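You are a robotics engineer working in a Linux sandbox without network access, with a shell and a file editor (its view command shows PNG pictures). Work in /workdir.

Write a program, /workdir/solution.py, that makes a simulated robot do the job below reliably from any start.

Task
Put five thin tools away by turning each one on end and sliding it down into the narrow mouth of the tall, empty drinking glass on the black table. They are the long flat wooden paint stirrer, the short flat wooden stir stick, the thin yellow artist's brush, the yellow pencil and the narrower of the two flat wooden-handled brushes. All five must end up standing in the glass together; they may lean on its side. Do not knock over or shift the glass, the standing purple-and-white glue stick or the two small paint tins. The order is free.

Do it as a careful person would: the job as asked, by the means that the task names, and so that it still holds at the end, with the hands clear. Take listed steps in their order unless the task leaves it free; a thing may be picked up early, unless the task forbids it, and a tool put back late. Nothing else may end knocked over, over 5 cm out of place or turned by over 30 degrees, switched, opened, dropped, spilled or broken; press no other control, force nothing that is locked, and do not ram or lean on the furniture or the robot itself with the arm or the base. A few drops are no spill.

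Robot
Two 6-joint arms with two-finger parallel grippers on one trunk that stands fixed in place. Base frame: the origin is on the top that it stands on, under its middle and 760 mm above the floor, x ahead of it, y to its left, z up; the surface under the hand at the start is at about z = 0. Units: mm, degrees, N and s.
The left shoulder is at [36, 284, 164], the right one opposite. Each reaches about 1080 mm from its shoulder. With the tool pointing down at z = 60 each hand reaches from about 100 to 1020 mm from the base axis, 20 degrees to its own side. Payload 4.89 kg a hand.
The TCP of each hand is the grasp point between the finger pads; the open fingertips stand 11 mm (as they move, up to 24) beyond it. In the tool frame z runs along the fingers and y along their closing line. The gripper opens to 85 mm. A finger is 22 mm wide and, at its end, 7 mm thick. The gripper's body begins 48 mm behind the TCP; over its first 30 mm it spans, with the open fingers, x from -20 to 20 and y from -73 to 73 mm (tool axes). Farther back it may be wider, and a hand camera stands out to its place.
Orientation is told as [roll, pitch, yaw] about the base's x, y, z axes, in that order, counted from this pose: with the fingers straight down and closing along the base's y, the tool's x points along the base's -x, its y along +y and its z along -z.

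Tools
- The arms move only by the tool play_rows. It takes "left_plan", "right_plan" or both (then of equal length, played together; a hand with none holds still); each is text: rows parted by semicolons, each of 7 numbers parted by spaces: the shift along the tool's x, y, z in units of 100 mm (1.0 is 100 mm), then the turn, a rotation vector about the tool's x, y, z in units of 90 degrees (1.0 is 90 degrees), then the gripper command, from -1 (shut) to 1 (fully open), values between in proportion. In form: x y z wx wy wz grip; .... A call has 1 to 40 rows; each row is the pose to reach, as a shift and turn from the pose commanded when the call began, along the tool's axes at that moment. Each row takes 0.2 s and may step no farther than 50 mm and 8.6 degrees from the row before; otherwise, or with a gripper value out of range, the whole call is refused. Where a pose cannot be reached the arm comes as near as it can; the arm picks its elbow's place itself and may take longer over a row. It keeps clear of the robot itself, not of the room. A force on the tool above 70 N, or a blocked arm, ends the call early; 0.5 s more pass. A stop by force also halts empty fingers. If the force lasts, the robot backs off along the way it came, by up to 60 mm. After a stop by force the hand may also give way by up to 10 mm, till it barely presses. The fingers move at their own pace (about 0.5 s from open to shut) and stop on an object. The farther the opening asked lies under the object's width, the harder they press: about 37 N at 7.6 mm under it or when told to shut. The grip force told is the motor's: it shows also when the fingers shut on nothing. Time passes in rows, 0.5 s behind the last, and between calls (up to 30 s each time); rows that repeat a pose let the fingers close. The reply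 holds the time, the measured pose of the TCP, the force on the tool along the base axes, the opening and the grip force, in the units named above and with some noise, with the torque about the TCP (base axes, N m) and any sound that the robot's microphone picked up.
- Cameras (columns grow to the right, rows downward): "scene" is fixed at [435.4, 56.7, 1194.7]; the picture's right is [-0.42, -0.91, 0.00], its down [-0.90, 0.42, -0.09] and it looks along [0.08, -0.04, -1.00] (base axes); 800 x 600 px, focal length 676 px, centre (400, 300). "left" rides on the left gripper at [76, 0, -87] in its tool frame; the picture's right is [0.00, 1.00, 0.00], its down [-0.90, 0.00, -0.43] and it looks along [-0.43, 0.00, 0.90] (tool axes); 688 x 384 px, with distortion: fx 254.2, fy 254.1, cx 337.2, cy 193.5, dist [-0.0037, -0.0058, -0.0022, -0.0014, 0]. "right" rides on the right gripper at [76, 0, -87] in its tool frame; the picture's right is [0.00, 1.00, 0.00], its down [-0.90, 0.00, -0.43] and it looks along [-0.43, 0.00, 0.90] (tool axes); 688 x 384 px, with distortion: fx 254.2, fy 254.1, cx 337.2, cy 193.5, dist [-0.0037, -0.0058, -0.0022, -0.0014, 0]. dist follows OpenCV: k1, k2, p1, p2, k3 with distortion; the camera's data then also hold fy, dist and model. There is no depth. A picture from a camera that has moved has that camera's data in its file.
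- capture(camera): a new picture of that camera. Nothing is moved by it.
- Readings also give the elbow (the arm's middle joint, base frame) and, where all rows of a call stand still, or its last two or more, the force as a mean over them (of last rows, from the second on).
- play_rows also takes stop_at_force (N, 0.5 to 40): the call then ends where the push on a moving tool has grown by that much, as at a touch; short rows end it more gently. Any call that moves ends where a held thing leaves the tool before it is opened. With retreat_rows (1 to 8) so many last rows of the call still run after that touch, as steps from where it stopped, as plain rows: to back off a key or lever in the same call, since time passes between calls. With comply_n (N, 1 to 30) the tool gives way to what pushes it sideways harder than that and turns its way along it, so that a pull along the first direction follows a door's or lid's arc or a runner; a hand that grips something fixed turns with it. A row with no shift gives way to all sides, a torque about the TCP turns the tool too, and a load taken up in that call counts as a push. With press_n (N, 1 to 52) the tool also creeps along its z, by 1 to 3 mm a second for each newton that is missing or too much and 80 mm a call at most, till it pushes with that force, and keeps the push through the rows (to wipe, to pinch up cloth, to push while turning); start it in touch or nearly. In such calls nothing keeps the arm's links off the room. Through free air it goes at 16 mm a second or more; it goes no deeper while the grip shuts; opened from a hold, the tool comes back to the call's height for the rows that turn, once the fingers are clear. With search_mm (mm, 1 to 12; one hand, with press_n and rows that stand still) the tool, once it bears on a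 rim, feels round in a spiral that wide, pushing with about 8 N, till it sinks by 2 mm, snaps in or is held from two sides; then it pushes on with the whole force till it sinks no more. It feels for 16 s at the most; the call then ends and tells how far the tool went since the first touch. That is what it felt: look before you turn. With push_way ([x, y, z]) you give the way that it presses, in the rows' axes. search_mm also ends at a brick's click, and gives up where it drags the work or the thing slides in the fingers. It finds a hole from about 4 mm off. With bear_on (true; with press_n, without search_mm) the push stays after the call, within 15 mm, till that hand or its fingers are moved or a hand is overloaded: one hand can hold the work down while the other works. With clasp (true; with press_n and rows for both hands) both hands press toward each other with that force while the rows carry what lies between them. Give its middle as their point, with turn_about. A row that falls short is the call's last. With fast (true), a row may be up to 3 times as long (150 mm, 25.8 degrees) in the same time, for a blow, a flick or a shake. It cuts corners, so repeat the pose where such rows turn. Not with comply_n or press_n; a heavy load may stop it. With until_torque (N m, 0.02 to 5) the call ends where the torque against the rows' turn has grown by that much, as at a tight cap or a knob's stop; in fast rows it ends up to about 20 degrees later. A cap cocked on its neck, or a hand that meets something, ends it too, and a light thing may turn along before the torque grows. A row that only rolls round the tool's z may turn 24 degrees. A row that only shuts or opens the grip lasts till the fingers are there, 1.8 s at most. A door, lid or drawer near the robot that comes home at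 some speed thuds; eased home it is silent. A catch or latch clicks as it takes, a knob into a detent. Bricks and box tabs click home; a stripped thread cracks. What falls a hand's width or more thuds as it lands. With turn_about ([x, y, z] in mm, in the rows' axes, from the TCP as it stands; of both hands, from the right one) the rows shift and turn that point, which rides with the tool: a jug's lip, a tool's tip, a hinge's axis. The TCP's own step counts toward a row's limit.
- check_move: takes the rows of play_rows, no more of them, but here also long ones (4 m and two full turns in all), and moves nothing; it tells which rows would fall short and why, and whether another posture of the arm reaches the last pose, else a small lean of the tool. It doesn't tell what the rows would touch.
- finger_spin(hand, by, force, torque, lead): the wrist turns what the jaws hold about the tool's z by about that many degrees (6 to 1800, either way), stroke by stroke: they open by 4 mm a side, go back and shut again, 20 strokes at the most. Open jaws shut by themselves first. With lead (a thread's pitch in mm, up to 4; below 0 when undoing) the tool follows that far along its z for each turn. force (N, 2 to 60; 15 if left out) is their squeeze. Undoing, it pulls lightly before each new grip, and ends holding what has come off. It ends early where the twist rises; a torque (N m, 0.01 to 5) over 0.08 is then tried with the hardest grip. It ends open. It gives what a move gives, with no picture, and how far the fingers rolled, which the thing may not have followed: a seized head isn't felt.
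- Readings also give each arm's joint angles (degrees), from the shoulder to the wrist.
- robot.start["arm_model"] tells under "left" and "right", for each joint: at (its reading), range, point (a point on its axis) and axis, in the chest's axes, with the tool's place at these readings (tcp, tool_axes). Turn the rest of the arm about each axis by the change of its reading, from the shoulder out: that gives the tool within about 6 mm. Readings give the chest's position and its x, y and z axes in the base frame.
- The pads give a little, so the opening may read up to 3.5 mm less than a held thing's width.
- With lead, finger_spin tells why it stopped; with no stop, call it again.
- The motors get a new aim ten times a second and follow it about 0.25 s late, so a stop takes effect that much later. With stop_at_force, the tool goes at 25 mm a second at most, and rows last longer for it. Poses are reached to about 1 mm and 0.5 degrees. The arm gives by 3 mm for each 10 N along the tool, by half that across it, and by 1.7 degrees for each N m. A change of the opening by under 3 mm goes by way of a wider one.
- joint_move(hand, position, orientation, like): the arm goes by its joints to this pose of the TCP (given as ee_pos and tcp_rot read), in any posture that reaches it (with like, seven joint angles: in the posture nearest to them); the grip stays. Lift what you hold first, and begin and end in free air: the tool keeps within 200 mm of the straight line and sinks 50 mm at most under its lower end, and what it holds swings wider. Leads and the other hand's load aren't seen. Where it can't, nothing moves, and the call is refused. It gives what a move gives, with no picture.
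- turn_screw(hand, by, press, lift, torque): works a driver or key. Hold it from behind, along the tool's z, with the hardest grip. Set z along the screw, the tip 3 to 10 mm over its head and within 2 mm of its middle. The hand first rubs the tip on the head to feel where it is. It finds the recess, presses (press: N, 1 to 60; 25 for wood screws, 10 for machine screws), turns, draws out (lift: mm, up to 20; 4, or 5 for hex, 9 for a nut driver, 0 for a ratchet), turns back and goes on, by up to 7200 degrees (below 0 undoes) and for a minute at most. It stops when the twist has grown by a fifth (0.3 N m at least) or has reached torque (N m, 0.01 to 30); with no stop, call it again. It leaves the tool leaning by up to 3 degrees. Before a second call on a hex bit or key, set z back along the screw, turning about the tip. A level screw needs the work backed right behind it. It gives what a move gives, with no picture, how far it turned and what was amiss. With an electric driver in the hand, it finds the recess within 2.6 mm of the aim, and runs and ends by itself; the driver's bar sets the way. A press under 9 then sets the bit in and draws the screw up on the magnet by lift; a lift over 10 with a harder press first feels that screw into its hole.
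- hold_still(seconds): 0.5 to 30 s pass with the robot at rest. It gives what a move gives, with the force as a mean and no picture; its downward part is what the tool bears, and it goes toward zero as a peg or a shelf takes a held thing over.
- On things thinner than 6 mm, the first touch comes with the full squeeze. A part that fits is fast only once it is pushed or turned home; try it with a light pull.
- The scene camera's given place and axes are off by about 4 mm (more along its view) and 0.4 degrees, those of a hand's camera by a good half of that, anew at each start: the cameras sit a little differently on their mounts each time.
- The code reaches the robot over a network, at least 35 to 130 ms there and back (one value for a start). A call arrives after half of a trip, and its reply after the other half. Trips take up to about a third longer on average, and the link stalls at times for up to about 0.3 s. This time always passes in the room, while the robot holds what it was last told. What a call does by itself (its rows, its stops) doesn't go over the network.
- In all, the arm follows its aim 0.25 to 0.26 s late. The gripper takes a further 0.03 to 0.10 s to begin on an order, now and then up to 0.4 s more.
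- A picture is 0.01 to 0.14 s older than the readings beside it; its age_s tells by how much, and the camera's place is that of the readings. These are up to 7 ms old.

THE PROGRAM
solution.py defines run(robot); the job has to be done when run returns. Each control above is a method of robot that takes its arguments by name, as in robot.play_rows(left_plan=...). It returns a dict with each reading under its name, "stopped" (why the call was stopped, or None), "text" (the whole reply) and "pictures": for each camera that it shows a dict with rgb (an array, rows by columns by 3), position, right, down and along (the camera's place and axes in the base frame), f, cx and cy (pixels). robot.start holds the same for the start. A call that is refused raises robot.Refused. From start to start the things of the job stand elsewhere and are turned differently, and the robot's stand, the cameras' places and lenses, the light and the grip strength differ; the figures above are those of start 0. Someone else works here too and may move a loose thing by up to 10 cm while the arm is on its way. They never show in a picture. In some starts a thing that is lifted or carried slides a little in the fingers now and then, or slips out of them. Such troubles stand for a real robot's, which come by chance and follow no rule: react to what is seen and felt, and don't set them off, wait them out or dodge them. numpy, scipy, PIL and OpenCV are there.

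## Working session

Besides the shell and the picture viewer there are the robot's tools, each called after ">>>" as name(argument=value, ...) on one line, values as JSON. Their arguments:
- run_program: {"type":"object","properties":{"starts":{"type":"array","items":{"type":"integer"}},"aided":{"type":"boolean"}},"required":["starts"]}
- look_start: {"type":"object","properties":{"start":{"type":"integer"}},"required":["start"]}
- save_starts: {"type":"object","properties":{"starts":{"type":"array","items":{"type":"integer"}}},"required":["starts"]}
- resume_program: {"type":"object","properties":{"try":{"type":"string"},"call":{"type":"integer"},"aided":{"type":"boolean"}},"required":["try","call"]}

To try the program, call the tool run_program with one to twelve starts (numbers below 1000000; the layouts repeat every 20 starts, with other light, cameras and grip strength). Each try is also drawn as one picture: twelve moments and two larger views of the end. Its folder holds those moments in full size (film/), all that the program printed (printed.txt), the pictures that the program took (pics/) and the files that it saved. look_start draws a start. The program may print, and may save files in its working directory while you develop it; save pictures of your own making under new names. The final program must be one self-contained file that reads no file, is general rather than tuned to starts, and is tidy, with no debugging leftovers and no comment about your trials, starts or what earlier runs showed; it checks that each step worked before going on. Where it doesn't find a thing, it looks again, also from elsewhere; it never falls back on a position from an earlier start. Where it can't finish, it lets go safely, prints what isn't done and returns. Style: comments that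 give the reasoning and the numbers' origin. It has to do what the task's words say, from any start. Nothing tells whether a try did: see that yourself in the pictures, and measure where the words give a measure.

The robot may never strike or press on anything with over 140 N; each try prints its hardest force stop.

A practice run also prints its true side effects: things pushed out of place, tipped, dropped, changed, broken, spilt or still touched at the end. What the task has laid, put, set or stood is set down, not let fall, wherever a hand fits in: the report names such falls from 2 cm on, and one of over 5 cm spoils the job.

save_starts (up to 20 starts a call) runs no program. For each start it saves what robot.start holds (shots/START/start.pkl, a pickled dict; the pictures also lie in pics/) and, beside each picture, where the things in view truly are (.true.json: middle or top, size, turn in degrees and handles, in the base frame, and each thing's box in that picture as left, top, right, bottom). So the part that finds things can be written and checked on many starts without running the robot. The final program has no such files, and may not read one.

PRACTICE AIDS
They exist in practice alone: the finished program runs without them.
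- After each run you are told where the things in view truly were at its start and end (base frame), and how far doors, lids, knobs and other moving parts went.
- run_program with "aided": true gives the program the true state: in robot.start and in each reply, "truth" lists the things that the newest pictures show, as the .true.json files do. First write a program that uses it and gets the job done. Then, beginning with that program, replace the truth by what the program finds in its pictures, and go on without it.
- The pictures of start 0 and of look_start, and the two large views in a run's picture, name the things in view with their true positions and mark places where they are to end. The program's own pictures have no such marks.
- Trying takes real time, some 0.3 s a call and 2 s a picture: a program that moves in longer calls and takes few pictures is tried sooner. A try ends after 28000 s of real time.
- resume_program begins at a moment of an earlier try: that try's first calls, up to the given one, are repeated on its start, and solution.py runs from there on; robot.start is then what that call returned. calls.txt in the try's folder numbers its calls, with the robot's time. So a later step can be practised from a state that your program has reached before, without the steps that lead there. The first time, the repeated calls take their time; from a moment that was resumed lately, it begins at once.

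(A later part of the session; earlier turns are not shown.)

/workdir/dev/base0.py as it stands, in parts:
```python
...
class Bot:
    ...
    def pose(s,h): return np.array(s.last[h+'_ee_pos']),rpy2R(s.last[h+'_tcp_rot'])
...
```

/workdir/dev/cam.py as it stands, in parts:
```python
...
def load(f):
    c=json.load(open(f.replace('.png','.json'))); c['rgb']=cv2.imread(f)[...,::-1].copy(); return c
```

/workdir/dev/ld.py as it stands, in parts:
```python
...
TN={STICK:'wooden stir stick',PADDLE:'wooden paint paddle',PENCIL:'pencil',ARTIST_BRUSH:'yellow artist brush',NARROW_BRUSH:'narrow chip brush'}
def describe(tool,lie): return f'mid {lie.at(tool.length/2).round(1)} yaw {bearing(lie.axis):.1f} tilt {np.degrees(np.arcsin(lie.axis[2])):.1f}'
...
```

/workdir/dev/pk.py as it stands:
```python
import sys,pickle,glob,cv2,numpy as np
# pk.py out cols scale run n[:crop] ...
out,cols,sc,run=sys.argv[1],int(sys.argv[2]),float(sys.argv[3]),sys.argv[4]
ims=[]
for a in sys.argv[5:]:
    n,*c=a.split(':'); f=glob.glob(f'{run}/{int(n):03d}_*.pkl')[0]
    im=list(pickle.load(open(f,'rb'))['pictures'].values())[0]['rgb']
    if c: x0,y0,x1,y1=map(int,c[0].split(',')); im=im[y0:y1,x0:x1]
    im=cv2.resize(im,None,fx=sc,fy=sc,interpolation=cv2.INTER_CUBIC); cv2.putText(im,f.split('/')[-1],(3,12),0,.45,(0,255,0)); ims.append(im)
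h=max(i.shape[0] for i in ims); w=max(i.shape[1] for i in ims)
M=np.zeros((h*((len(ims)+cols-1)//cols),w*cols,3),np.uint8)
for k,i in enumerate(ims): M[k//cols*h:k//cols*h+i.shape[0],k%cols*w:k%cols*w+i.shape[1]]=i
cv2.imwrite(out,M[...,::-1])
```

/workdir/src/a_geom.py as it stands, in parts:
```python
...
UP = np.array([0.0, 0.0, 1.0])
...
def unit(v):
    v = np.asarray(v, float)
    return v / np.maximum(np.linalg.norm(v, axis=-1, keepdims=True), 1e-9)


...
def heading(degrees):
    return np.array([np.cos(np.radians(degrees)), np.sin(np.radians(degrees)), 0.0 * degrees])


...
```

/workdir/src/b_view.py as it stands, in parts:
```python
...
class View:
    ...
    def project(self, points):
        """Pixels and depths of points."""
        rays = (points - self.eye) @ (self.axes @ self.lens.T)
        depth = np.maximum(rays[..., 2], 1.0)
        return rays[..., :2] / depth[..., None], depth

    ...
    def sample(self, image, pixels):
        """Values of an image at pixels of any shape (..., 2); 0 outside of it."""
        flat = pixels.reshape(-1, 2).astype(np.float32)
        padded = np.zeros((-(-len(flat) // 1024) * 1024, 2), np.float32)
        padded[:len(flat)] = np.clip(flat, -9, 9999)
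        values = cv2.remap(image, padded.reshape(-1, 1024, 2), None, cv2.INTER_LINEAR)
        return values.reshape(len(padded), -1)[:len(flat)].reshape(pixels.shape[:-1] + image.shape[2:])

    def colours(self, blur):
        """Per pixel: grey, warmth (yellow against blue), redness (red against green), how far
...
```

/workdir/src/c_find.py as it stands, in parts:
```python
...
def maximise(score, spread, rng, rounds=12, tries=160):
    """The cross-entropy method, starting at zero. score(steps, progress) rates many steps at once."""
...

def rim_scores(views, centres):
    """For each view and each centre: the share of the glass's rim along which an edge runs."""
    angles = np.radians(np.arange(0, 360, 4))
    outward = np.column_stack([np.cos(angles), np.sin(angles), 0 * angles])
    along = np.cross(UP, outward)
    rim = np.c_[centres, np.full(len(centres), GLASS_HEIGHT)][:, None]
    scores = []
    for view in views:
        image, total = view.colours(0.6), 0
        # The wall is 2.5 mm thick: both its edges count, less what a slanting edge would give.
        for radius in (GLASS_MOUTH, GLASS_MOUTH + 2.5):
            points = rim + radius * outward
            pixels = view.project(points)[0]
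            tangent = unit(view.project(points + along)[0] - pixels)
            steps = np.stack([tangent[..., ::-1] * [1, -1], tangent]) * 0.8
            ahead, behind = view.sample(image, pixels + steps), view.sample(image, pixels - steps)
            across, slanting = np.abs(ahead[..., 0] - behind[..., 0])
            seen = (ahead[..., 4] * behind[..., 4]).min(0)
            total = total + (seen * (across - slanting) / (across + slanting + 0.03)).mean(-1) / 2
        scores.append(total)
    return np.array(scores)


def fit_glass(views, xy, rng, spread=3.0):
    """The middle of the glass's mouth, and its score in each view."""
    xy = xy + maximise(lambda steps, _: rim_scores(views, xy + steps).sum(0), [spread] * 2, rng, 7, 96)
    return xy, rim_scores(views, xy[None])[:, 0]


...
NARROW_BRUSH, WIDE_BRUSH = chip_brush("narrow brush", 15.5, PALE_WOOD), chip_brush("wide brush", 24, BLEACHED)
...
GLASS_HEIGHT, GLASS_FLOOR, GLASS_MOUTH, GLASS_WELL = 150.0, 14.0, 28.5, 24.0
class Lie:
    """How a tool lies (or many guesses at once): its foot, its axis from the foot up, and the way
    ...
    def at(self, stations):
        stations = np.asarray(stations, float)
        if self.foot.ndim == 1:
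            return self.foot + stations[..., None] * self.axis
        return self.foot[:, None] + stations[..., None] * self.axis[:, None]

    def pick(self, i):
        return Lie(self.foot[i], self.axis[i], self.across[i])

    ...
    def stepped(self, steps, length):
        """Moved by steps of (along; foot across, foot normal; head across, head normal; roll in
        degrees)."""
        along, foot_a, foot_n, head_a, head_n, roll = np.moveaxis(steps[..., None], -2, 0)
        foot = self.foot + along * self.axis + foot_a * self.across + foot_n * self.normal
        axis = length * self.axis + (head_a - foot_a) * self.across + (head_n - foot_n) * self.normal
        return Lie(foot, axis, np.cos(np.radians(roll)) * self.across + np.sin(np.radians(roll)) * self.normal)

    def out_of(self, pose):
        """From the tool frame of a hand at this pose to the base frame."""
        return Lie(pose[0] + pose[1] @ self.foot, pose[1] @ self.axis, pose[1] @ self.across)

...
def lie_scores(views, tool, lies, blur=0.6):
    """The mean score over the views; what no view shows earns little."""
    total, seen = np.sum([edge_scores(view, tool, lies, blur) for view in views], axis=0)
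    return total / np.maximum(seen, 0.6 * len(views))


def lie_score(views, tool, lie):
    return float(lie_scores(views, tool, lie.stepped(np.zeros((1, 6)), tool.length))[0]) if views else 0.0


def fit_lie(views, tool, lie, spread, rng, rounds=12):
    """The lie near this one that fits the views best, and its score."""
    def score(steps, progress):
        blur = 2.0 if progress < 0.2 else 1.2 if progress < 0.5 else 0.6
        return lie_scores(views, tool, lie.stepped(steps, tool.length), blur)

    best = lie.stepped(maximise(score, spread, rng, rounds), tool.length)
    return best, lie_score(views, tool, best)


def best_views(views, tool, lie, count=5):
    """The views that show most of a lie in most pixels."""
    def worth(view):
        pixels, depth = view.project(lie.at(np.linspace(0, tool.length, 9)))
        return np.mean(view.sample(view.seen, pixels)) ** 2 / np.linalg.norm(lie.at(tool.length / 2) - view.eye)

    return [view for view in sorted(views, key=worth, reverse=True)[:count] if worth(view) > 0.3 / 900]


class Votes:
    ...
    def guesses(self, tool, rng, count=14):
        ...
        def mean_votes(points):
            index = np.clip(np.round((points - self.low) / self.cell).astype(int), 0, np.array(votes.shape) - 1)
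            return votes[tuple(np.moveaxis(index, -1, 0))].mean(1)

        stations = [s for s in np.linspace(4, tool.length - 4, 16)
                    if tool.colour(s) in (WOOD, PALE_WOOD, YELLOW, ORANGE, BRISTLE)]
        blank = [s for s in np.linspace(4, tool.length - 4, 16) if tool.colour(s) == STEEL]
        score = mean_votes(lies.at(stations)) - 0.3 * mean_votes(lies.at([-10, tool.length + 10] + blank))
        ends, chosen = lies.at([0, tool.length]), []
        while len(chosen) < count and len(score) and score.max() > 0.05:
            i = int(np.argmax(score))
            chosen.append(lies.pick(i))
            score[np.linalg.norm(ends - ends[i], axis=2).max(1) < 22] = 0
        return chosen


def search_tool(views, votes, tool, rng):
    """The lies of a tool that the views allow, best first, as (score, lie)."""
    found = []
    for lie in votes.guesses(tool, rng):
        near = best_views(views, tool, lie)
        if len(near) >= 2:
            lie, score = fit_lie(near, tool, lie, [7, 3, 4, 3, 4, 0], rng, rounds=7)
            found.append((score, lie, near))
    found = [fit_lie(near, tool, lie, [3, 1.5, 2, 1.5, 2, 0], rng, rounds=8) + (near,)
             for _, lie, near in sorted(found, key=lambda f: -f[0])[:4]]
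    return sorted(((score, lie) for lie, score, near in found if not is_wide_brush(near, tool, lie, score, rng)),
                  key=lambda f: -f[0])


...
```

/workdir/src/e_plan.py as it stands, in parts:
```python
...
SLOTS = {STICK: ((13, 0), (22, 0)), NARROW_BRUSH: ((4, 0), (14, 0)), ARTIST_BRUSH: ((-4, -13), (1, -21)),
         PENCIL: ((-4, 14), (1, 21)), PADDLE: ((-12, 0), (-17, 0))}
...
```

View /workdir/pics/a.png

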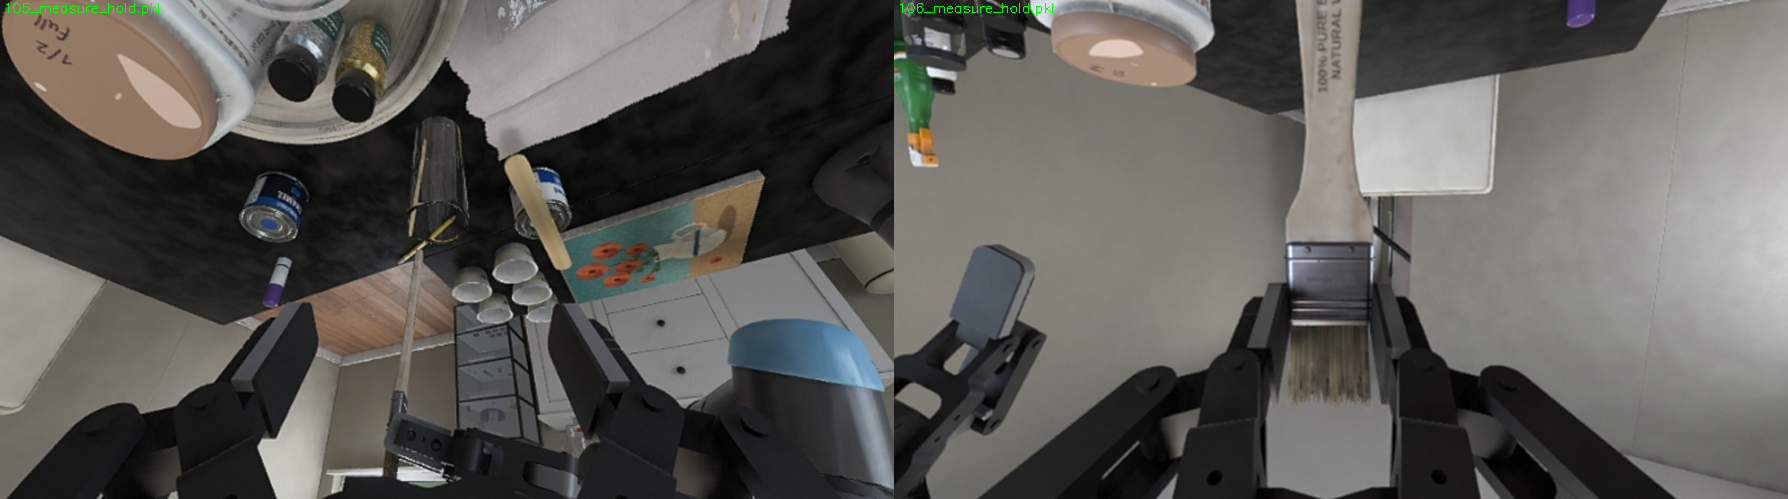

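```bash
cd /workdir; grep TRUE runs/005_start0/log.txt | awk '$1+0<100' | cut -c1-120; echo; grep -h "pencil" runs/003_start0/*.txt | head -8 | cut -c1-250; echo; grep TRUE runs/005_start1/log.txt | awk '$1+0<100' | grep -i "glass\|pencil\|tumbler"| cut -c1-120; cat runs/005_start0/printed.txt | cut -c1-600 | head -20; python3 - <<'E'
import json,glob
f=sorted(glob.glob('/workdir/shots/0/pics/*scene*.true.json'))[0]
d=json.load(open(f)); 
for t in (d if isinstance(d,list) else d.get('things',d)): print({k:v for k,v in t.items() if k!='box'})
E
```

```text
   0.0       TRUE wooden paint paddle [500.0, 230.0, 74.0] -90.0 0 [72.0, 76.0]
   0.0       TRUE tall glass [580.0, 120.0, 75.0] -90.0 0 [0.0, 150.0]
   0.0       TRUE round display stand [604.0, -166.0, 34.0] -90.0 0 [0.0, 68.0]
   0.0       TRUE yellow artist brush [375.0, -164.0, 42.0] 0.0 26 [-1.0, 86.0]
   0.0       TRUE pencil [683.0, 106.0, 4.0] 48.0 0 [0.0, 8.0]
   0.0       TRUE narrow chip brush [382.0, -188.0, 46.0] -6.0 26 [-1.0, 94.0]
   0.0       TRUE wooden stir stick [830.0, 50.0, 73.0] -90.0 0 [72.0, 74.0]
   0.0       TRUE glue stick [1026.0, 227.0, 49.0] -99.0 0 [0.0, 97.0]
   0.0       TRUE brown jar lid [661.0, -140.0, 185.0] -89.0 0 [178.0, 192.0]
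   5.7       TRUE wide chip brush [386.0, -232.0, 43.0] -10.0 29 [-6.0, 92.0]
   5.7       TRUE clear mixing tub [543.0, -167.0, 94.0] -90.0 0 [61.0, 127.0]
  10.7       TRUE pearl paint bottle [586.0, -268.0, 107.0] -86.0 0 [61.0, 153.0]
  14.1       TRUE base paint jar [661.0, -140.0, 125.0] -89.0 0 [61.0, 189.0]
  21.7       TRUE gold glitter paint bottle [565.0, -57.0, 107.0] -93.0 0 [61.0, 153.0]
  21.7       TRUE silver glitter paint bottle [589.0, -88.0, 107.0] -76.0 0 [61.0, 153.0]
  31.5       TRUE old picture on canvas [365.0, 485.0, 9.0] -90.0 0 [0.0, 17.0]
  31.5       TRUE rinsing jar [500.0, -630.0, 58.0] -90.0 0 [0.0, 115.0]
  34.3       TRUE small enamel tin [500.0, 230.0, 36.0] -90.0 0 [0.0, 72.0]
  34.3       TRUE gold paint cup [585.0, 370.0, 22.0] -90.0 0 [0.0, 45.0]
  34.3       TRUE silver paint cup [585.0, 470.0, 22.0] -90.0 0 [0.0, 45.0]
  34.3       TRUE glitter paint cup [685.0, 400.0, 22.0] -90.0 0 [0.0, 45.0]
  34.3       TRUE pearl paint cup [585.0, 570.0, 22.0] -90.0 0 [0.0, 45.0]
  34.3       TRUE glue cup [685.0, 520.0, 22.0] -90.0 0 [0.0, 45.0]
  42.7       TRUE small enamel tin [830.0, 50.0, 36.0] -90.0 0 [0.0, 72.0]
  42.7       TRUE small enamel tin [500.0, 230.0, 36.0] -90.0 0 [0.0, 72.0]
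  42.7       TRUE small enamel tin [830.0, 50.0, 36.0] -90.0 0 [0.0, 72.0]
  42.7       TRUE small enamel tin [500.0, 230.0, 36.0] -90.0 0 [0.0, 72.0]
  47.3       TRUE small enamel tin [830.0, 50.0, 36.0] -90.0 0 [0.0, 72.0]
  51.9       TRUE small enamel tin [500.0, 230.0, 36.0] -90.0 0 [0.0, 72.0]
  79.9       TRUE small enamel tin [830.0, 50.0, 36.0] -90.0 0 [0.0, 72.0]
  79.9       TRUE small enamel tin [500.0, 230.0, 36.0] -90.0 0 [0.0, 72.0]
  79.9       TRUE small enamel tin [830.0, 50.0, 36.0] -90.0 0 [0.0, 72.0]

  TRUTH wooden stir stick [('paddle', [500.0, 230.0, 74.0], -90.0, 0, [72.0, 76.0]), (' glass', [580.0, 120.0, 75.0], -90.0, 0, [0.0, 150.0]), (' brush', [375.0, -164.0, 42.0], 0.0, 26, [-1.0, 86.0]), ('pencil', [683.0, 106.0, 4.0], 48.0, 0, [0.0, 8.
  TRUTH lifted [('paddle', [500.0, 230.0, 74.0], -90.0, 0, [72.0, 76.0]), (' glass', [580.0, 120.0, 75.0], -90.0, 0, [0.0, 150.0]), (' brush', [375.0, -164.0, 42.0], 0.0, 26, [-1.0, 86.0]), ('pencil', [683.0, 106.0, 4.0], 48.0, 0, [0.0, 8.0]), (' bru
  TRUTH hover [('paddle', [500.0, 230.0, 74.0], -90.0, 0, [72.0, 76.0]), (' glass', [580.0, 120.0, 75.0], -90.0, 0, [0.0, 150.0]), (' brush', [375.0, -164.0, 42.0], 0.0, 26, [-1.0, 86.0]), ('pencil', [683.0, 106.0, 4.0], 48.0, 0, [0.0, 8.0]), (' brus
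  TRUTH in [('paddle', [500.0, 230.0, 74.0], -90.0, 0, [72.0, 76.0]), (' glass', [580.0, 120.0, 75.0], -90.0, 0, [0.0, 150.0]), (' brush', [375.0, -164.0, 42.0], 0.0, 26, [-1.0, 86.0]), ('pencil', [683.0, 106.0, 4.0], 48.0, 0, [0.0, 8.0]), (' brush',
  TRUTH out [('paddle', [500.0, 230.0, 74.0], -90.0, 0, [72.0, 76.0]), (' glass', [580.0, 120.0, 75.0], -90.0, 0, [0.0, 150.0]), (' brush', [375.0, -164.0, 42.0], 0.0, 26, [-1.0, 86.0]), ('pencil', [683.0, 106.0, 4.0], 48.0, 0, [0.0, 8.0]), (' brush'
  TRUTH yellow artist brush [('paddle', [500.0, 230.0, 74.0], -90.0, 0, [72.0, 76.0]), (' glass', [580.0, 120.0, 75.0], -90.0, 0, [0.0, 150.0]), (' brush', [375.0, -164.0, 42.0], 0.0, 26, [-1.0, 86.0]), ('pencil', [683.0, 106.0, 4.0], 48.0, 0, [0.0, 
  TRUTH lifted [('paddle', [500.0, 230.0, 74.0], -90.0, 0, [72.0, 76.0]), (' glass', [580.0, 120.0, 75.0], -90.0, 0, [0.0, 150.0]), (' brush', [374.0, -162.0, 102.0], -1.0, 26, [59.0, 145.0]), ('pencil', [683.0, 106.0, 4.0], 48.0, 0, [0.0, 8.0]), (' 
  TRUTH hover [('paddle', [500.0, 230.0, 74.0], -90.0, 0, [72.0, 76.0]), (' glass', [580.0, 120.0, 75.0], -90.0, 0, [0.0, 150.0]), (' brush', [585.0, 104.0, 262.0], 159.0, 91, [172.0, 352.0]), ('pencil', [683.0, 106.0, 4.0], 48.0, 0, [0.0, 8.0]), (' 

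   0.0       TRUE tall glass [583.0, 87.0, 75.0] 68.0 0 [0.0, 150.0]
   0.0       TRUE pencil [707.0, 258.0, 4.0] -159.0 0 [0.0, 8.0]
all five tools stand in the glass
{'name': 'wooden paint paddle', 'centre': [500.0, 230.0, 74.0], 'size': [250.0, 26.0, 4.0], 'yaw': -90.0, 'tilt': 0, 'foot_top_z': [72.0, 76.0]}
{'name': 'tall glass', 'centre': [580.0, 120.0, 75.0], 'size': [64.0, 62.0, 150.0], 'yaw': -90.0, 'tilt': 0, 'foot_top_z': [0.0, 150.0]}
{'name': 'round display stand', 'centre': [604.0, -166.0, 34.0], 'size': [347.0, 347.0, 68.0], 'yaw': -90.0, 'tilt': 0, 'foot_top_z': [0.0, 68.0]}
{'name': 'yellow artist brush', 'centre': [375.0, -164.0, 42.0], 'size': [180.0, 9.0, 8.0], 'yaw': 0.0, 'tilt': 26, 'foot_top_z': [-1.0, 86.0]}
{'name': 'pencil', 'centre': [683.0, 106.0, 4.0], 'size': [172.0, 8.0, 8.0], 'yaw': 48.0, 'tilt': 0, 'foot_top_z': [0.0, 8.0]}
{'name': 'narrow chip brush', 'centre': [382.0, -188.0, 46.0], 'size': [194.0, 33.0, 8.0], 'yaw': -6.0, 'tilt': 26, 'foot_top_z': [-1.0, 94.0]}
{'name': 'wooden stir stick', 'centre': [830.0, 50.0, 73.0], 'size': [150.0, 18.0, 2.0], 'yaw': -90.0, 'tilt': 0, 'foot_top_z': [72.0, 74.0]}
{'name': 'glue stick', 'centre': [1026.0, 227.0, 49.0], 'size': [25.0, 24.0, 97.0], 'yaw': -99.0, 'tilt': 0, 'foot_top_z': [0.0, 97.0]}
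{'name': 'pearl paint flip lid', 'centre': [585.0, -268.0, 159.0], 'handles': [[571.0, -264.0, 161.0]], 'moves': 'turns', 'axis': [0.24, 0.97, 0.0], 'pivot': [600.0, -272.0, 156.0], 'now': -0.0, 'shut_open': [0.0, 150.0]}
{'name': 'gold glitter paint flip lid', 'centre': [565.0, -57.0, 159.0], 'handles': [[550.0, -56.0, 161.0]], 'moves': 'turns', 'axis': [0.05, 1.0, 0.0], 'pivot': [580.0, -58.0, 156.0], 'now': -0.0, 'shut_open': [0.0, 150.0]}
{'name': 'silver glitter paint flip lid', 'centre': [589.0, -88.0, 159.0], 'handles': [[574.0, -89.0, 161.0]], 'moves': 'turns', 'axis': [-0.1, 0.99, 0.0], 'pivot': [604.0, -86.0, 156.0], 'now': -0.0, 'shut_open': [0.0, 150.0]}
{'name': 'gold paint flip lid', 'centre': [611.0, -222.0, 159.0], 'handles': [[597.0, -228.0, 161.0]], 'moves': 'turns', 'axis': [-0.37, 0.93, 0.0], 'pivot': [625.0, -217.0, 156.0], 'now': -0.0, 'shut_open': [0.0, 150.0]}
{'name': 'black bottle cap', 'centre': [586.0, -268.0, 148.0], 'size': [28.0, 28.0, 15.0], 'yaw': -86.0, 'tilt': 0, 'foot_top_z': [140.0, 156.0]}
{'name': 'brown jar lid', 'centre': [661.0, -140.0, 185.0], 'size': [95.0, 95.0, 14.0], 'yaw': -89.0, 'tilt': 0, 'foot_top_z': [178.0, 192.0]}
{'name': 'black bottle cap', 'centre': [565.0, -57.0, 148.0], 'size': [28.0, 28.0, 15.0], 'yaw': -93.0, 'tilt': 0, 'foot_top_z': [140.0, 156.0]}
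{'name': 'black bottle cap', 'centre': [589.0, -88.0, 148.0], 'size': [28.0, 28.0, 15.0], 'yaw': -76.0, 'tilt': 0, 'foot_top_z': [140.0, 156.0]}
```

```bash
cd /workdir; python3 dev/pk.py pics/a.png 4 4 runs/005_start1 30:280,90,400,230 32:280,90,400,230 34:280,90,400,230 50:280,70,400,210 59:280,60,400,200 61:280,70,400,210 63:280,60,400,200 262:280,70,400,210
```

```text
(no output)
```

View /workdir/pics/a.png

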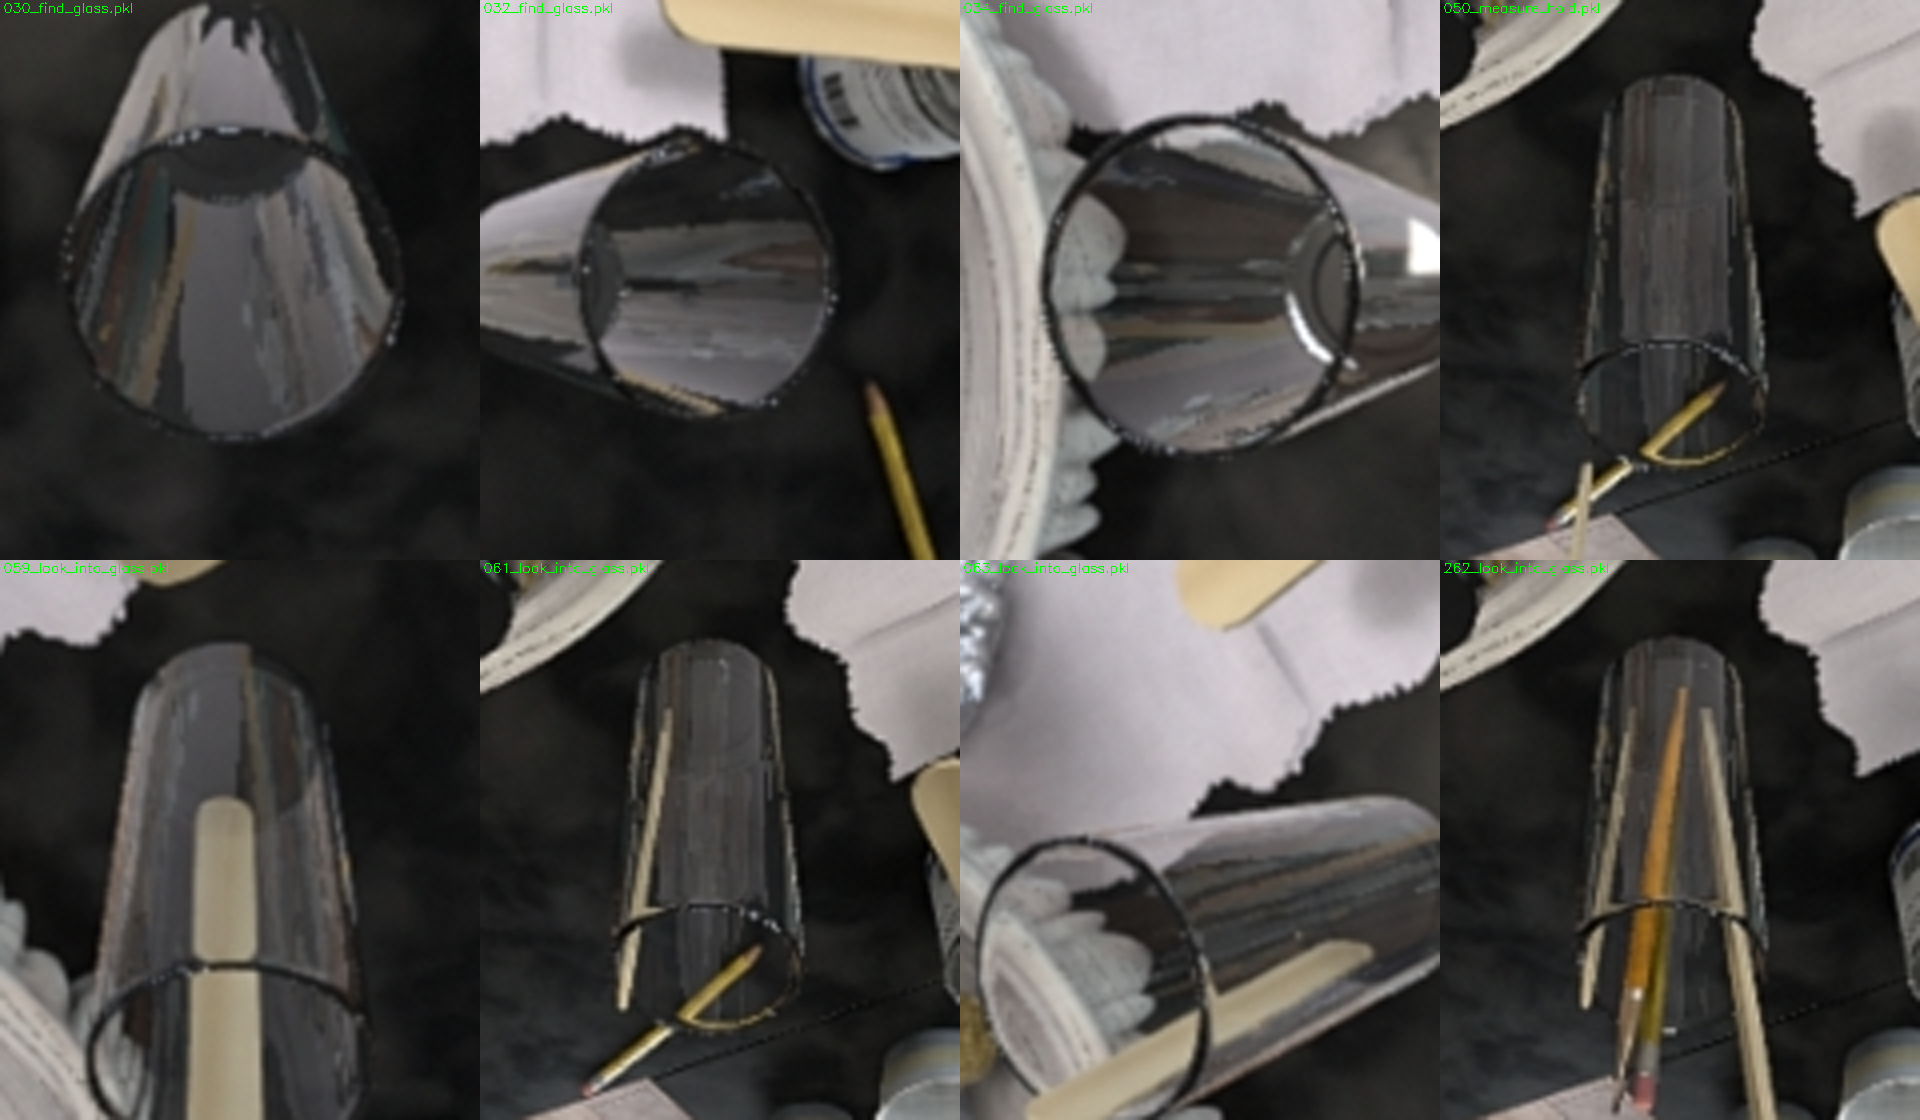

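```bash
cd /workdir; cat > /tmp/g1.py <<'E'
exec(open('/workdir/dev/ld.py').read())
def valley(views, centres, R=29.75, Z=149, gap=1.6, k=0.03):
    angles = np.radians(np.arange(0, 360, 4))
    outward = np.column_stack([np.cos(angles), np.sin(angles), 0 * angles]); along = np.cross(UP, outward)
    points = np.c_[centres, np.full(len(centres), Z)][:, None] + R*outward
    out=[]
    for view in views:
        image=view.colours(0.6)
        pixels,depth=view.project(points)
        tangent = unit(view.project(points + along)[0] - pixels)
        step=tangent[...,::-1]*[1,-1]*(1.0+1.25*254/depth)[...,None]*gap/1.6
        a,c,b=[view.sample(image,pixels+s*step) for s in (-1,0,1)]
        d=(a[...,0]+b[...,0])/2-c[...,0]
        out.append((a[...,4]*b[...,4]*d/(np.abs(d)+k)).mean(-1))
    return np.array(out)
runs=['004_start1','004_start3','004_start5','004_start8','005_start0','005_start1']
data=[]
for r in runs:
    V=load('/workdir/runs/'+r)
    t=[v.truth['tall glass']['centre'] for v in V if 'tall glass' in v.truth][0]
    t=np.array(t[:2])
    near=[v for v in V if np.linalg.norm(v.eye-np.r_[t,150])<420 and v.sample(v.seen,v.project(np.r_[t,150][None]+np.array([[30,0,0],[-30,0,0],[0,30,0],[0,-30,0]]))[0]).min()>0.9]
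    near=[v for v in near if any(k in v.tag for k in('glass','measure'))or r.startswith('004')]
    data.append((r,t,near[:22]))
g=np.mgrid[-8:8.1:.5,-8:8.1:.5].reshape(2,-1).T
for name,f in [('old',rim_scores),('valley',valley),('v30.5',lambda v,c:valley(v,c,R=30.5)),('v29',lambda v,c:valley(v,c,R=29)),('z150',lambda v,c:valley(v,c,Z=150)),('z148',lambda v,c:valley(v,c,Z=148)),('gap2.2',lambda v,c:valley(v,c,gap=2.2)),('k.015',lambda v,c:valley(v,c,k=.015))]:
    E=[];S=[];W=[];WS=[];A=[]
    for r,t,near in data:
        s=f(near,t+g); e=g[s.argmax(1)]
        for v,ee,ss in zip(near,e,s.max(1)):
            if v.hand=='right' and r.startswith('005'): W.append(ee); WS.append(ss)
            else: E.append(ee); S.append(ss)
        A.append(g[s.sum(0).argmax()])
    E=np.array(E);W=np.array(W)
    print(name,len(E),'left med',np.median(np.linalg.norm(E,axis=1)).round(2),'p90',np.percentile(np.linalg.norm(E,axis=1),90).round(1),'score',np.percentile(S,[5,50]),'watch',W.mean(0),W.std(0),np.percentile(WS,[5,50]),'all',np.array(A).ravel())
E
python3 /tmp/g1.py
```

```text
cal 1319 [array([ 0.31,  0.62,  2.62,  0.86, -0.23, -0.11]), array([ 1.01, -2.08, -0.81,  1.4 , -0.52, -0.1 ])] 3.284473419189453
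cal 1183 [array([-3.68,  1.12,  4.36,  0.18,  0.33,  0.09]), array([-1.29,  1.48,  0.9 ,  1.51,  0.44, -1.18])] 3.140193462371826
old 48 left med 1.69 p90 3.0 score [0.21 0.33] watch [-0.86 -1.9 ] [1.55 0.88] [0.1  0.18] all [ 0.5 -0.5  0.5 -0.5  1.  -1.   1.   1.5 -1.   1.5 -1.   0.5]
valley 48 left med 2.98 p90 5.0 score [0.22 0.3 ] watch [1.67 0.88] [3.52 2.82] [0.23 0.27] all [ 4.   0.5  3.5  2.   0.   0.5  3.   2.   3.5 -2.   3.5 -1.5]
v30.5 48 left med 1.5 p90 3.7 score [0.23 0.42] watch [3.05 1.43] [3.73 1.73] [0.25 0.3 ] all [ 1.   0.   0.5  0.5  0.5  0.   1.5  0.   0.5 -0.5  0.5  0. ]
v29 48 left med 3.64 p90 5.7 score [0.21 0.28] watch [ 1.38 -0.64] [3.09 3.19] [0.24 0.31] all [ 4.5  1.   4.5  2.   4.5 -0.5 -0.5 -2.5  3.5 -2.5  4.  -1.5]
z150 48 left med 2.5 p90 4.8 score [0.22 0.31] watch [ 1.52 -0.14] [3.72 2.41] [0.22 0.27] all [ 3.5  0.5  3.5  1.   4.   1.   3.   1.5  3.5 -1.5  3.5 -1. ]
z148 48 left med 3.61 p90 5.3 score [0.22 0.28] watch [1.98 1.93] [3.71 3.04] [0.23 0.28] all [ 5.   1.   3.5  3.5  5.5 -1.5  0.  -1.5  4.5  1.5  3.5 -1. ]
gap2.2 48 left med 3.54 p90 5.4 score [0.23 0.34] watch [2.52 1.19] [3.35 3.23] [0.27 0.31] all [ 4.   0.5  3.5  2.   1.   0.5  1.5  0.5  4.  -1.5  4.  -1. ]
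k.015 48 left med 3.04 p90 5.4 score [0.28 0.36] watch [1.45 1.1 ] [3.98 2.92] [0.27 0.35] all [ 4.   0.5  4.   2.   0.   0.5  3.5  2.   3.5 -2.   3.5 -1.5]
```

```bash
cd /workdir; sed -i "s/^for name,f in .*/for name,f in [(f'R{R} Z{Z} g{gp}',lambda v,c,R=R,Z=Z,gp=gp:valley(v,c,R=R,Z=Z,gap=gp)) for R in (30.5,31,31.5,32) for Z in (149,150.5) for gp in (1.3,1.8)]:/" /tmp/g1.py; python3 /tmp/g1.py
```

```text
R30.5 Z149 g1.3 48 left med 1.0 p90 3.6 score [0.2 0.4] watch [2.69 1.31] [3.54 1.7 ] [0.23 0.26] all [ 1.   0.   0.   0.   0.5  0.   1.   0.   0.  -0.5  0.5  0. ]
R30.5 Z149 g1.8 48 left med 1.5 p90 4.2 score [0.24 0.44] watch [3.24 1.5 ] [3.83 1.77] [0.27 0.32] all [ 1.5  0.   1.5  0.5  0.5  0.   1.5  0.   0.5 -0.5  0.5  0. ]
R30.5 Z150.5 g1.3 48 left med 1.58 p90 2.9 score [0.21 0.4 ] watch [1.9  0.05] [3.58 1.64] [0.24 0.26] all [ 1.   0.5  1.5  1.   2.5  0.   2.   0.   3.  -1.   0.5  1. ]
R30.5 Z150.5 g1.8 48 left med 1.8 p90 3.6 score [0.24 0.48] watch [ 2.98 -0.1 ] [3.36 1.46] [0.29 0.31] all [ 1.   0.5  2.   0.5  2.5  0.   1.5  0.   3.5 -1.   0.5  0.5]
R31 Z149 g1.3 48 left med 1.12 p90 2.7 score [0.24 0.42] watch [2.83 1.48] [3.75 1.44] [0.24 0.27] all [ 1.   0.   1.   0.   0.5 -0.5  1.5  0.   0.  -0.5  0.5  0. ]
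R31 Z149 g1.8 48 left med 1.5 p90 3.4 score [0.27 0.49] watch [4.43 1.45] [2.64 1.17] [0.28 0.33] all [ 1.5  0.   1.5  0.5  1.   0.   1.5  0.   0.5 -0.5  1.   0. ]
R31 Z150.5 g1.3 48 left med 1.58 p90 2.5 score [0.25 0.43] watch [ 3.12 -0.26] [2.53 1.16] [0.22 0.28] all [ 1.   1.   1.5  0.5  1.5  0.5  1.5  0.5  4.  -1.   0.5  0.5]
R31 Z150.5 g1.8 48 left med 1.5 p90 2.7 score [0.28 0.51] watch [3.62 0.02] [2.64 1.06] [0.28 0.33] all [ 1.   1.   1.5  0.5  2.   0.   1.5  0.5  4.  -0.5  0.5  0.5]
R31.5 Z149 g1.3 48 left med 1.58 p90 2.5 score [0.27 0.43] watch [4.62 0.69] [1.26 2.1 ] [0.23 0.29] all [1.5 0.  1.  0.5 1.5 0.5 1.5 0.5 1.  0.  0.5 0.5]
R31.5 Z149 g1.8 48 left med 1.8 p90 3.0 score [0.29 0.51] watch [4.93 1.1 ] [1.39 2.11] [0.28 0.35] all [2.  0.  1.5 1.  1.5 0.5 1.5 0.5 1.5 0.  1.  0.5]
R31.5 Z150.5 g1.3 48 left med 1.58 p90 2.5 score [0.31 0.42] watch [ 4.07 -0.38] [1.06 0.9 ] [0.22 0.29] all [1.  1.  1.5 0.5 1.5 0.  2.  0.5 1.  0.5 1.  1. ]
R31.5 Z150.5 g1.8 48 left med 1.58 p90 2.8 score [0.34 0.49] watch [ 4.33 -0.02] [1.19 0.72] [0.28 0.33] all [1.  1.  1.5 1.  2.  0.5 2.  0.5 1.  0.5 1.  0.5]
R32 Z149 g1.3 48 left med 1.8 p90 2.6 score [0.3 0.4] watch [4.64 0.67] [1.75 2.11] [0.23 0.28] all [2.  0.  1.5 0.5 1.5 0.  1.5 0.5 1.  0.  1.  0.5]
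R32 Z149 g1.8 48 left med 1.9 p90 3.2 score [0.35 0.47] watch [5.21 1.1 ] [1.5  2.19] [0.28 0.32] all [2.  0.  1.5 1.  1.5 0.  1.5 0.5 1.  0.  1.  0.5]
R32 Z150.5 g1.3 48 left med 1.58 p90 3.2 score [0.26 0.38] watch [ 3.69 -0.29] [2.26 0.78] [0.23 0.28] all [1.5 0.5 1.5 0.5 1.5 1.  2.  1.  1.  0.5 1.5 1. ]
R32 Z150.5 g1.8 48 left med 1.8 p90 3.0 score [0.33 0.45] watch [4.83 0.07] [1.24 0.9 ] [0.25 0.31] all [1.5 0.5 1.5 1.  2.  0.  2.  0.5 1.  1.  1.5 1. ]
```

```bash
cd /workdir; cp -r src /tmp/src_005; python3 - <<'E'
import re
def sub(path, old, new):
    s=open(path).read(); assert s.count(old)==1,(path,old[:60],s.count(old)); open(path,'w').write(s.replace(old,new))
def cut(path, a, b, new):
    s=open(path).read(); i=s.index(a); j=s.index(b,i) if b else len(s); open(path,'w').write(s[:i]+new+s[j:])
C='src/c_find.py'
cut(C,'def rim_scores','def fit_glass','''def rim_scores(views, centres):
    """For each view and each centre: how plainly the glass's rim shows there. It is a dark ring,
    2.5 mm wide and 31 mm in radius, between lighter wall."""
    outward = heading(np.arange(0.0, 360, 4)).T
    points = np.c_[centres, np.full(len(centres), GLASS_HEIGHT - 1)][:, None] + 30.8 * outward
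    scores = []
    for view in views:
        pixels, depth = view.project(points)
        tangent = unit(view.project(points + np.cross(UP, outward))[0] - pixels)
        beside = tangent[..., ::-1] * [1, -1] * (0.9 + 1.1 * view.lens[0, 0] / depth)[..., None]
        inner, ring, outer = [view.sample(view.colours(0.6), pixels + side * beside) for side in (-1, 0, 1)]
        darker = (inner[..., 0] + outer[..., 0]) / 2 - ring[..., 0]
        scores.append(np.mean(inner[..., 4] * outer[..., 4] * darker / (np.abs(darker) + 0.03), axis=-1))
    return np.array(scores)


''')
cut(C,'def fit_lie','def best_views','''def fit_lie(views, tool, lie, spread, rng, rounds=12, cost=lambda lies: 0):
    """The lie near this one that fits the views best, and its score."""
    def score(steps, progress):
        lies = lie.stepped(steps, tool.length)
        return lie_scores(views, tool, lies, 2.0 if progress < 0.2 else 1.2 if progress < 0.5 else 0.6) - cost(lies)

    best = lie.stepped(maximise(score, spread, rng, rounds), tool.length)
    return best, lie_score(views, tool, best)


def distinct(tool, lies, scores, count, apart):
    """The best-scoring lies whose ends differ by `apart` mm at least."""
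    ends, scores, chosen = lies.at([0, tool.length]), scores.copy(), []
    while len(chosen) < count and len(scores) and scores.max() > 0.05:
        i = int(np.argmax(scores))
        chosen.append(lies.pick(i))
        scores[np.linalg.norm(ends - ends[i], axis=2).max(1) < apart] = 0
    return chosen


def find_in_fingers(views, tool, in_hand, pose, rng):
    """A held tool's lie and its score. It may have slid between the pads or swung about them, but
    it stays midway between the fingers."""
    def aside(lies):
        return 0.01 * np.abs((lies.at([0, tool.length]) - pose[0]) @ pose[1][:, 1]).sum(1)

    def refined(guess):
        return fit_lie(views, tool, guess, [3, 1, 4, 0.7, 1.5, 0], rng, cost=aside)

    lie, score = refined(in_hand.out_of(pose))
    if score > 0.45:
        return lie, score
    pads = np.array([0, 0, 15.0])
    station = (pads - in_hand.foot) @ in_hand.axis
    swing, slide, lift = np.array(list(product(np.radians(np.arange(-100, 101, 1.5)), range(-32, 33, 4),
                                               range(-8, 9, 4)))).T[..., None]
    axes = np.cos(swing) * in_hand.axis + np.sin(swing) * in_hand.normal
    feet = in_hand.at(station) + lift * np.cross(axes, in_hand.across) + (slide - station) * axes
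    guesses = Lie(pose[0] + feet @ pose[1].T, axes @ pose[1].T, pose[1] @ in_hand.across)
    fits = [refined(guess) for guess in distinct(tool, guesses, lie_scores(views, tool, guesses, 2.0), 5, 10)]
    # It is believed to have moved only if that fits clearly better.
    other, other_score = max(fits, key=lambda fit: fit[1], default=(lie, 0))
    return (other, other_score) if other_score > score + 0.05 else (lie, score)


def find_in_glass(views, tool, lie, glass, rng):
    """The best lie of a tool with its foot on the glass's floor, and its score. It is looked for
    near the given lie, and then leaning on every side of the rim."""
    def outside(lies):
        at_rim = lies.foot + lies.axis * (GLASS_HEIGHT - lies.foot[:, 2:]) / lies.axis[:, 2:]
        return 0.02 * (np.maximum(np.linalg.norm(lies.foot[:, :2] - glass, axis=1) - GLASS_WELL, 0)
                       + np.maximum(np.linalg.norm(at_rim[:, :2] - glass, axis=1) - GLASS_MOUTH, 0)
                       + np.maximum(np.abs(lies.foot[:, 2] - GLASS_FLOOR) - 2, 0))

    def refined(guess):
        return fit_lie(views, tool, guess, [1, 3, 3, 5, 5, 12 * tool.flat], rng, cost=outside)

    fits = [refined(lie)]
    if fits[0][1] < 0.45:
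        count = 12000
        feet = np.r_[glass, GLASS_FLOOR] + heading(rng.uniform(0, 360, count)).T * rng.uniform(0, 22, (count, 1))
        leaning = rng.uniform(0, 360, count)
        at_rim = np.r_[glass, GLASS_HEIGHT] + heading(leaning).T * rng.uniform(12, 27, (count, 1))
        guesses = Lie(feet, at_rim - feet, heading(leaning + rng.normal(90, 30, count)).T)
        fits += [refined(guess) for guess in distinct(tool, guesses, lie_scores(views, tool, guesses, 1.2), 4, 10)]
    return max(fits, key=lambda fit: fit[1] + 0.04 * (fit is fits[0]))


''')
cut(C,"        ends, chosen = lies.at([0, tool.length]), []\n        while len(chosen) < count and len(score)","\n\ndef search_tool","        return distinct(tool, lies, score, count, 22)\n")
E
cat >> dev/ld.py <<'E'
BY={t.name:t for t in list(SLOTS)+[WIDE_BRUSH]}
def know(run,v):
    k=pickle.load(open(run+'/'+v.tag+'.pkl','rb'))['know']
    un=lambda d:{n:((BY[n] if b else BY[n].upended),Lie(f,a,c)) for n,(b,f,a,c) in d.items()}
    return dict(k,inside=un(k['inside']),lying=un(k['lying']),held=un(k['held']))
def tru(vs,name):
    for v in vs[::-1]:
        t=v.truth.get(TN[BY[name]])
        if t: return f"|| {t['centre']} {t['yaw']} {t['tilt']}"
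E
cat > /tmp/h1.py <<'E'
exec(open('/workdir/dev/ld.py').read())
rng=np.random.default_rng(0)
for r in ['005_start0','005_start1']:
    run='/workdir/runs/'+r; V=load(run)
    M=[v for v in V if 'measure_hold' in v.tag]
    for a,b in list(zip(M[::2],M[1::2]))[:7]:
        k=know(run,b); (name,(tool,ih)),=k['held'].items()
        for views in ([a,b],[b]):
            t=time.time(); lie,s=find_in_fingers(views,tool,ih,b.hand_pose,rng); t=time.time()-t
            # as if it had been expected 35 deg off and 8 mm along
            st=(np.array([0,0,15.])-ih.foot)@ih.axis; ax=np.cos(.6)*ih.axis-np.sin(.6)*ih.normal
            l2,s2=find_in_fingers(views,tool,Lie(ih.at(st)-(st+8)*ax,ax,ih.across),b.hand_pose,rng)
            print(b.tag[:3],name,len(views),round(s,2),describe(tool,lie),tru([a,b],name),round(t,1),'| off:',round(s2,2),np.linalg.norm(l2.foot-lie.foot).round(1))
        xy,sc=fit_glass([a],k['glass'],rng); wrong=[fit_glass([a],k['glass']+heading(h)[:2]*d,rng)[1][0] for d in (25,50,90) for h in (0.,90.,180.,270.)]
        print('     glass',xy-k['glass'],sc,max(wrong).round(2))
E
python3 /tmp/h1.py
```

```text
052 stir stick 2 0.43 mid [603.5 105.5 247.4] yaw -27.2 tilt 86.3 || [604.0, 106.0, 248.0] 155.0 86 1.3 | off: 0.43 0.0
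052 stir stick 1 0.58 mid [602.7 106.  247.5] yaw -27.1 tilt 85.3 || [604.0, 106.0, 248.0] 155.0 86 0.0 | off: 0.58 1.3
     glass [5.99 0.05] [0.38] 0.37
109 narrow brush 2 0.34 mid [596.6 111.1 286.5] yaw -26.0 tilt 85.4 || [596.0, 111.0, 284.0] -25.0 86 1.4 | off: 0.34 0.2
109 narrow brush 1 0.41 mid [589.5 115.  284.2] yaw -28.8 tilt 80.9 || [596.0, 111.0, 284.0] -25.0 86 0.6 | off: 0.41 12.9
     glass [6.92 0.09] [0.3] 0.21
140 artist's brush 2 0.55 mid [567.5  90.1 317.3] yaw -69.8 tilt 85.0 || [568.0, 90.0, 317.0] -71.0 86 0.2 | off: 0.56 0.1
140 artist's brush 1 0.53 mid [569.6  88.6 317.4] yaw -86.0 tilt 85.8 || [568.0, 90.0, 317.0] -71.0 86 0.0 | off: 0.53 3.1
     glass [6.26 0.08] [0.32] 0.2
172 pencil 2 0.51 mid [598.2 141.7 315.2] yaw 18.2 tilt 85.9 || [598.0, 142.0, 317.0] 26.0 87 0.2 | off: 0.51 0.5
172 pencil 1 0.45 mid [599.9 140.7 316.4] yaw 82.6 tilt 85.9 || [598.0, 142.0, 317.0] 26.0 87 0.0 | off: 0.51 71.2
     glass [ 5.58 -0.44] [0.32] 0.21
204 paint stirrer 2 0.46 mid [557.6 134.1 356.6] yaw 147.7 tilt 87.7 || [558.0, 134.0, 358.0] -21.0 92 0.2 | off: 0.46 0.4
204 paint stirrer 1 0.51 mid [556.9 134.7 356.1] yaw 150.4 tilt 86.9 || [558.0, 134.0, 358.0] -21.0 92 0.0 | off: 0.51 1.7
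     glass [ 5.01 -1.56] [0.28] 0.18
051 stir stick 2 0.4 mid [608.5  70.8 251.2] yaw -20.8 tilt 86.0 || [608.0, 71.0, 252.0] 163.0 86 1.0 | off: 0.4 0.0
051 stir stick 1 0.52 mid [608.   71.1 251.6] yaw -21.5 tilt 84.9 || [608.0, 71.0, 252.0] 163.0 86 0.0 | off: 0.52 0.1
     glass [4.6 3.2] [0.27] 0.26
106 narrow brush 2 0.29 mid [603.2  74.1 283.6] yaw -26.8 tilt 86.2 || [603.0, 74.0, 282.0] -28.0 86 1.2 | off: 0.3 3.5
106 narrow brush 1 0.4 mid [598.4  77.1 284. ] yaw -30.8 tilt 81.0 || [603.0, 74.0, 282.0] -28.0 86 0.5 | off: 0.4 5.7
     glass [4.05 2.32] [0.26] 0.24
132 narrow brush 2 0.28 mid [606.7  71.1 285. ] yaw -28.6 tilt 87.0 || [607.0, 72.0, 284.0] -38.0 87 1.2 | off: 0.3 3.9
132 narrow brush 1 0.39 mid [600.1  75.8 284.8] yaw -32.7 tilt 81.7 || [607.0, 72.0, 284.0] -38.0 87 0.6 | off: 0.39 0.4
     glass [3.49 2.34] [0.27] 0.22
158 narrow brush 2 0.29 mid [606.6  74.2 281.6] yaw -31.7 tilt 88.4 || [607.0, 74.0, 282.0] -37.0 88 1.2 | off: 0.29 3.8
158 narrow brush 1 0.4 mid [601.6  77.5 283.6] yaw -33.0 tilt 82.2 || [607.0, 74.0, 282.0] -37.0 88 0.5 | off: 0.4 5.5
     glass [4.19 3.34] [0.26] 0.26
184 artist's brush 2 0.5 mid [572.7  58.8 278. ] yaw -81.8 tilt 85.8 || [572.0, 59.0, 278.0] -79.0 88 0.2 | off: 0.51 0.2
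184 artist's brush 1 0.52 mid [571.1  59.5 278.5] yaw -75.2 tilt 84.9 || [572.0, 59.0, 278.0] -79.0 88 0.0 | off: 0.47 16.4
     glass [4.99 1.79] [0.26] 0.24
218 pencil 2 0.6 mid [604.1 106.3 293. ] yaw 14.3 tilt 85.4 || [604.0, 106.0, 293.0] -152.0 88 0.2 | off: 0.6 0.1
218 pencil 1 0.6 mid [608.  103.9 293.9] yaw 90.1 tilt 85.6 || [604.0, 106.0, 293.0] -152.0 88 0.0 | off: 0.61 32.7
     glass [5.15 1.65] [0.28] 0.22
250 paint stirrer 2 0.43 mid [565.5  98.6 336.6] yaw 143.8 tilt 88.0 || [566.0, 98.0, 337.0] -34.0 92 1.1 | off: 0.43 0.0
250 paint stirrer 1 0.4 mid [567.8  97.2 337.4] yaw 147.3 tilt 86.4 || [566.0, 98.0, 337.0] -34.0 92 0.6 | off: 0.4 10.0
     glass [3.5  0.19] [0.23] 0.24
```

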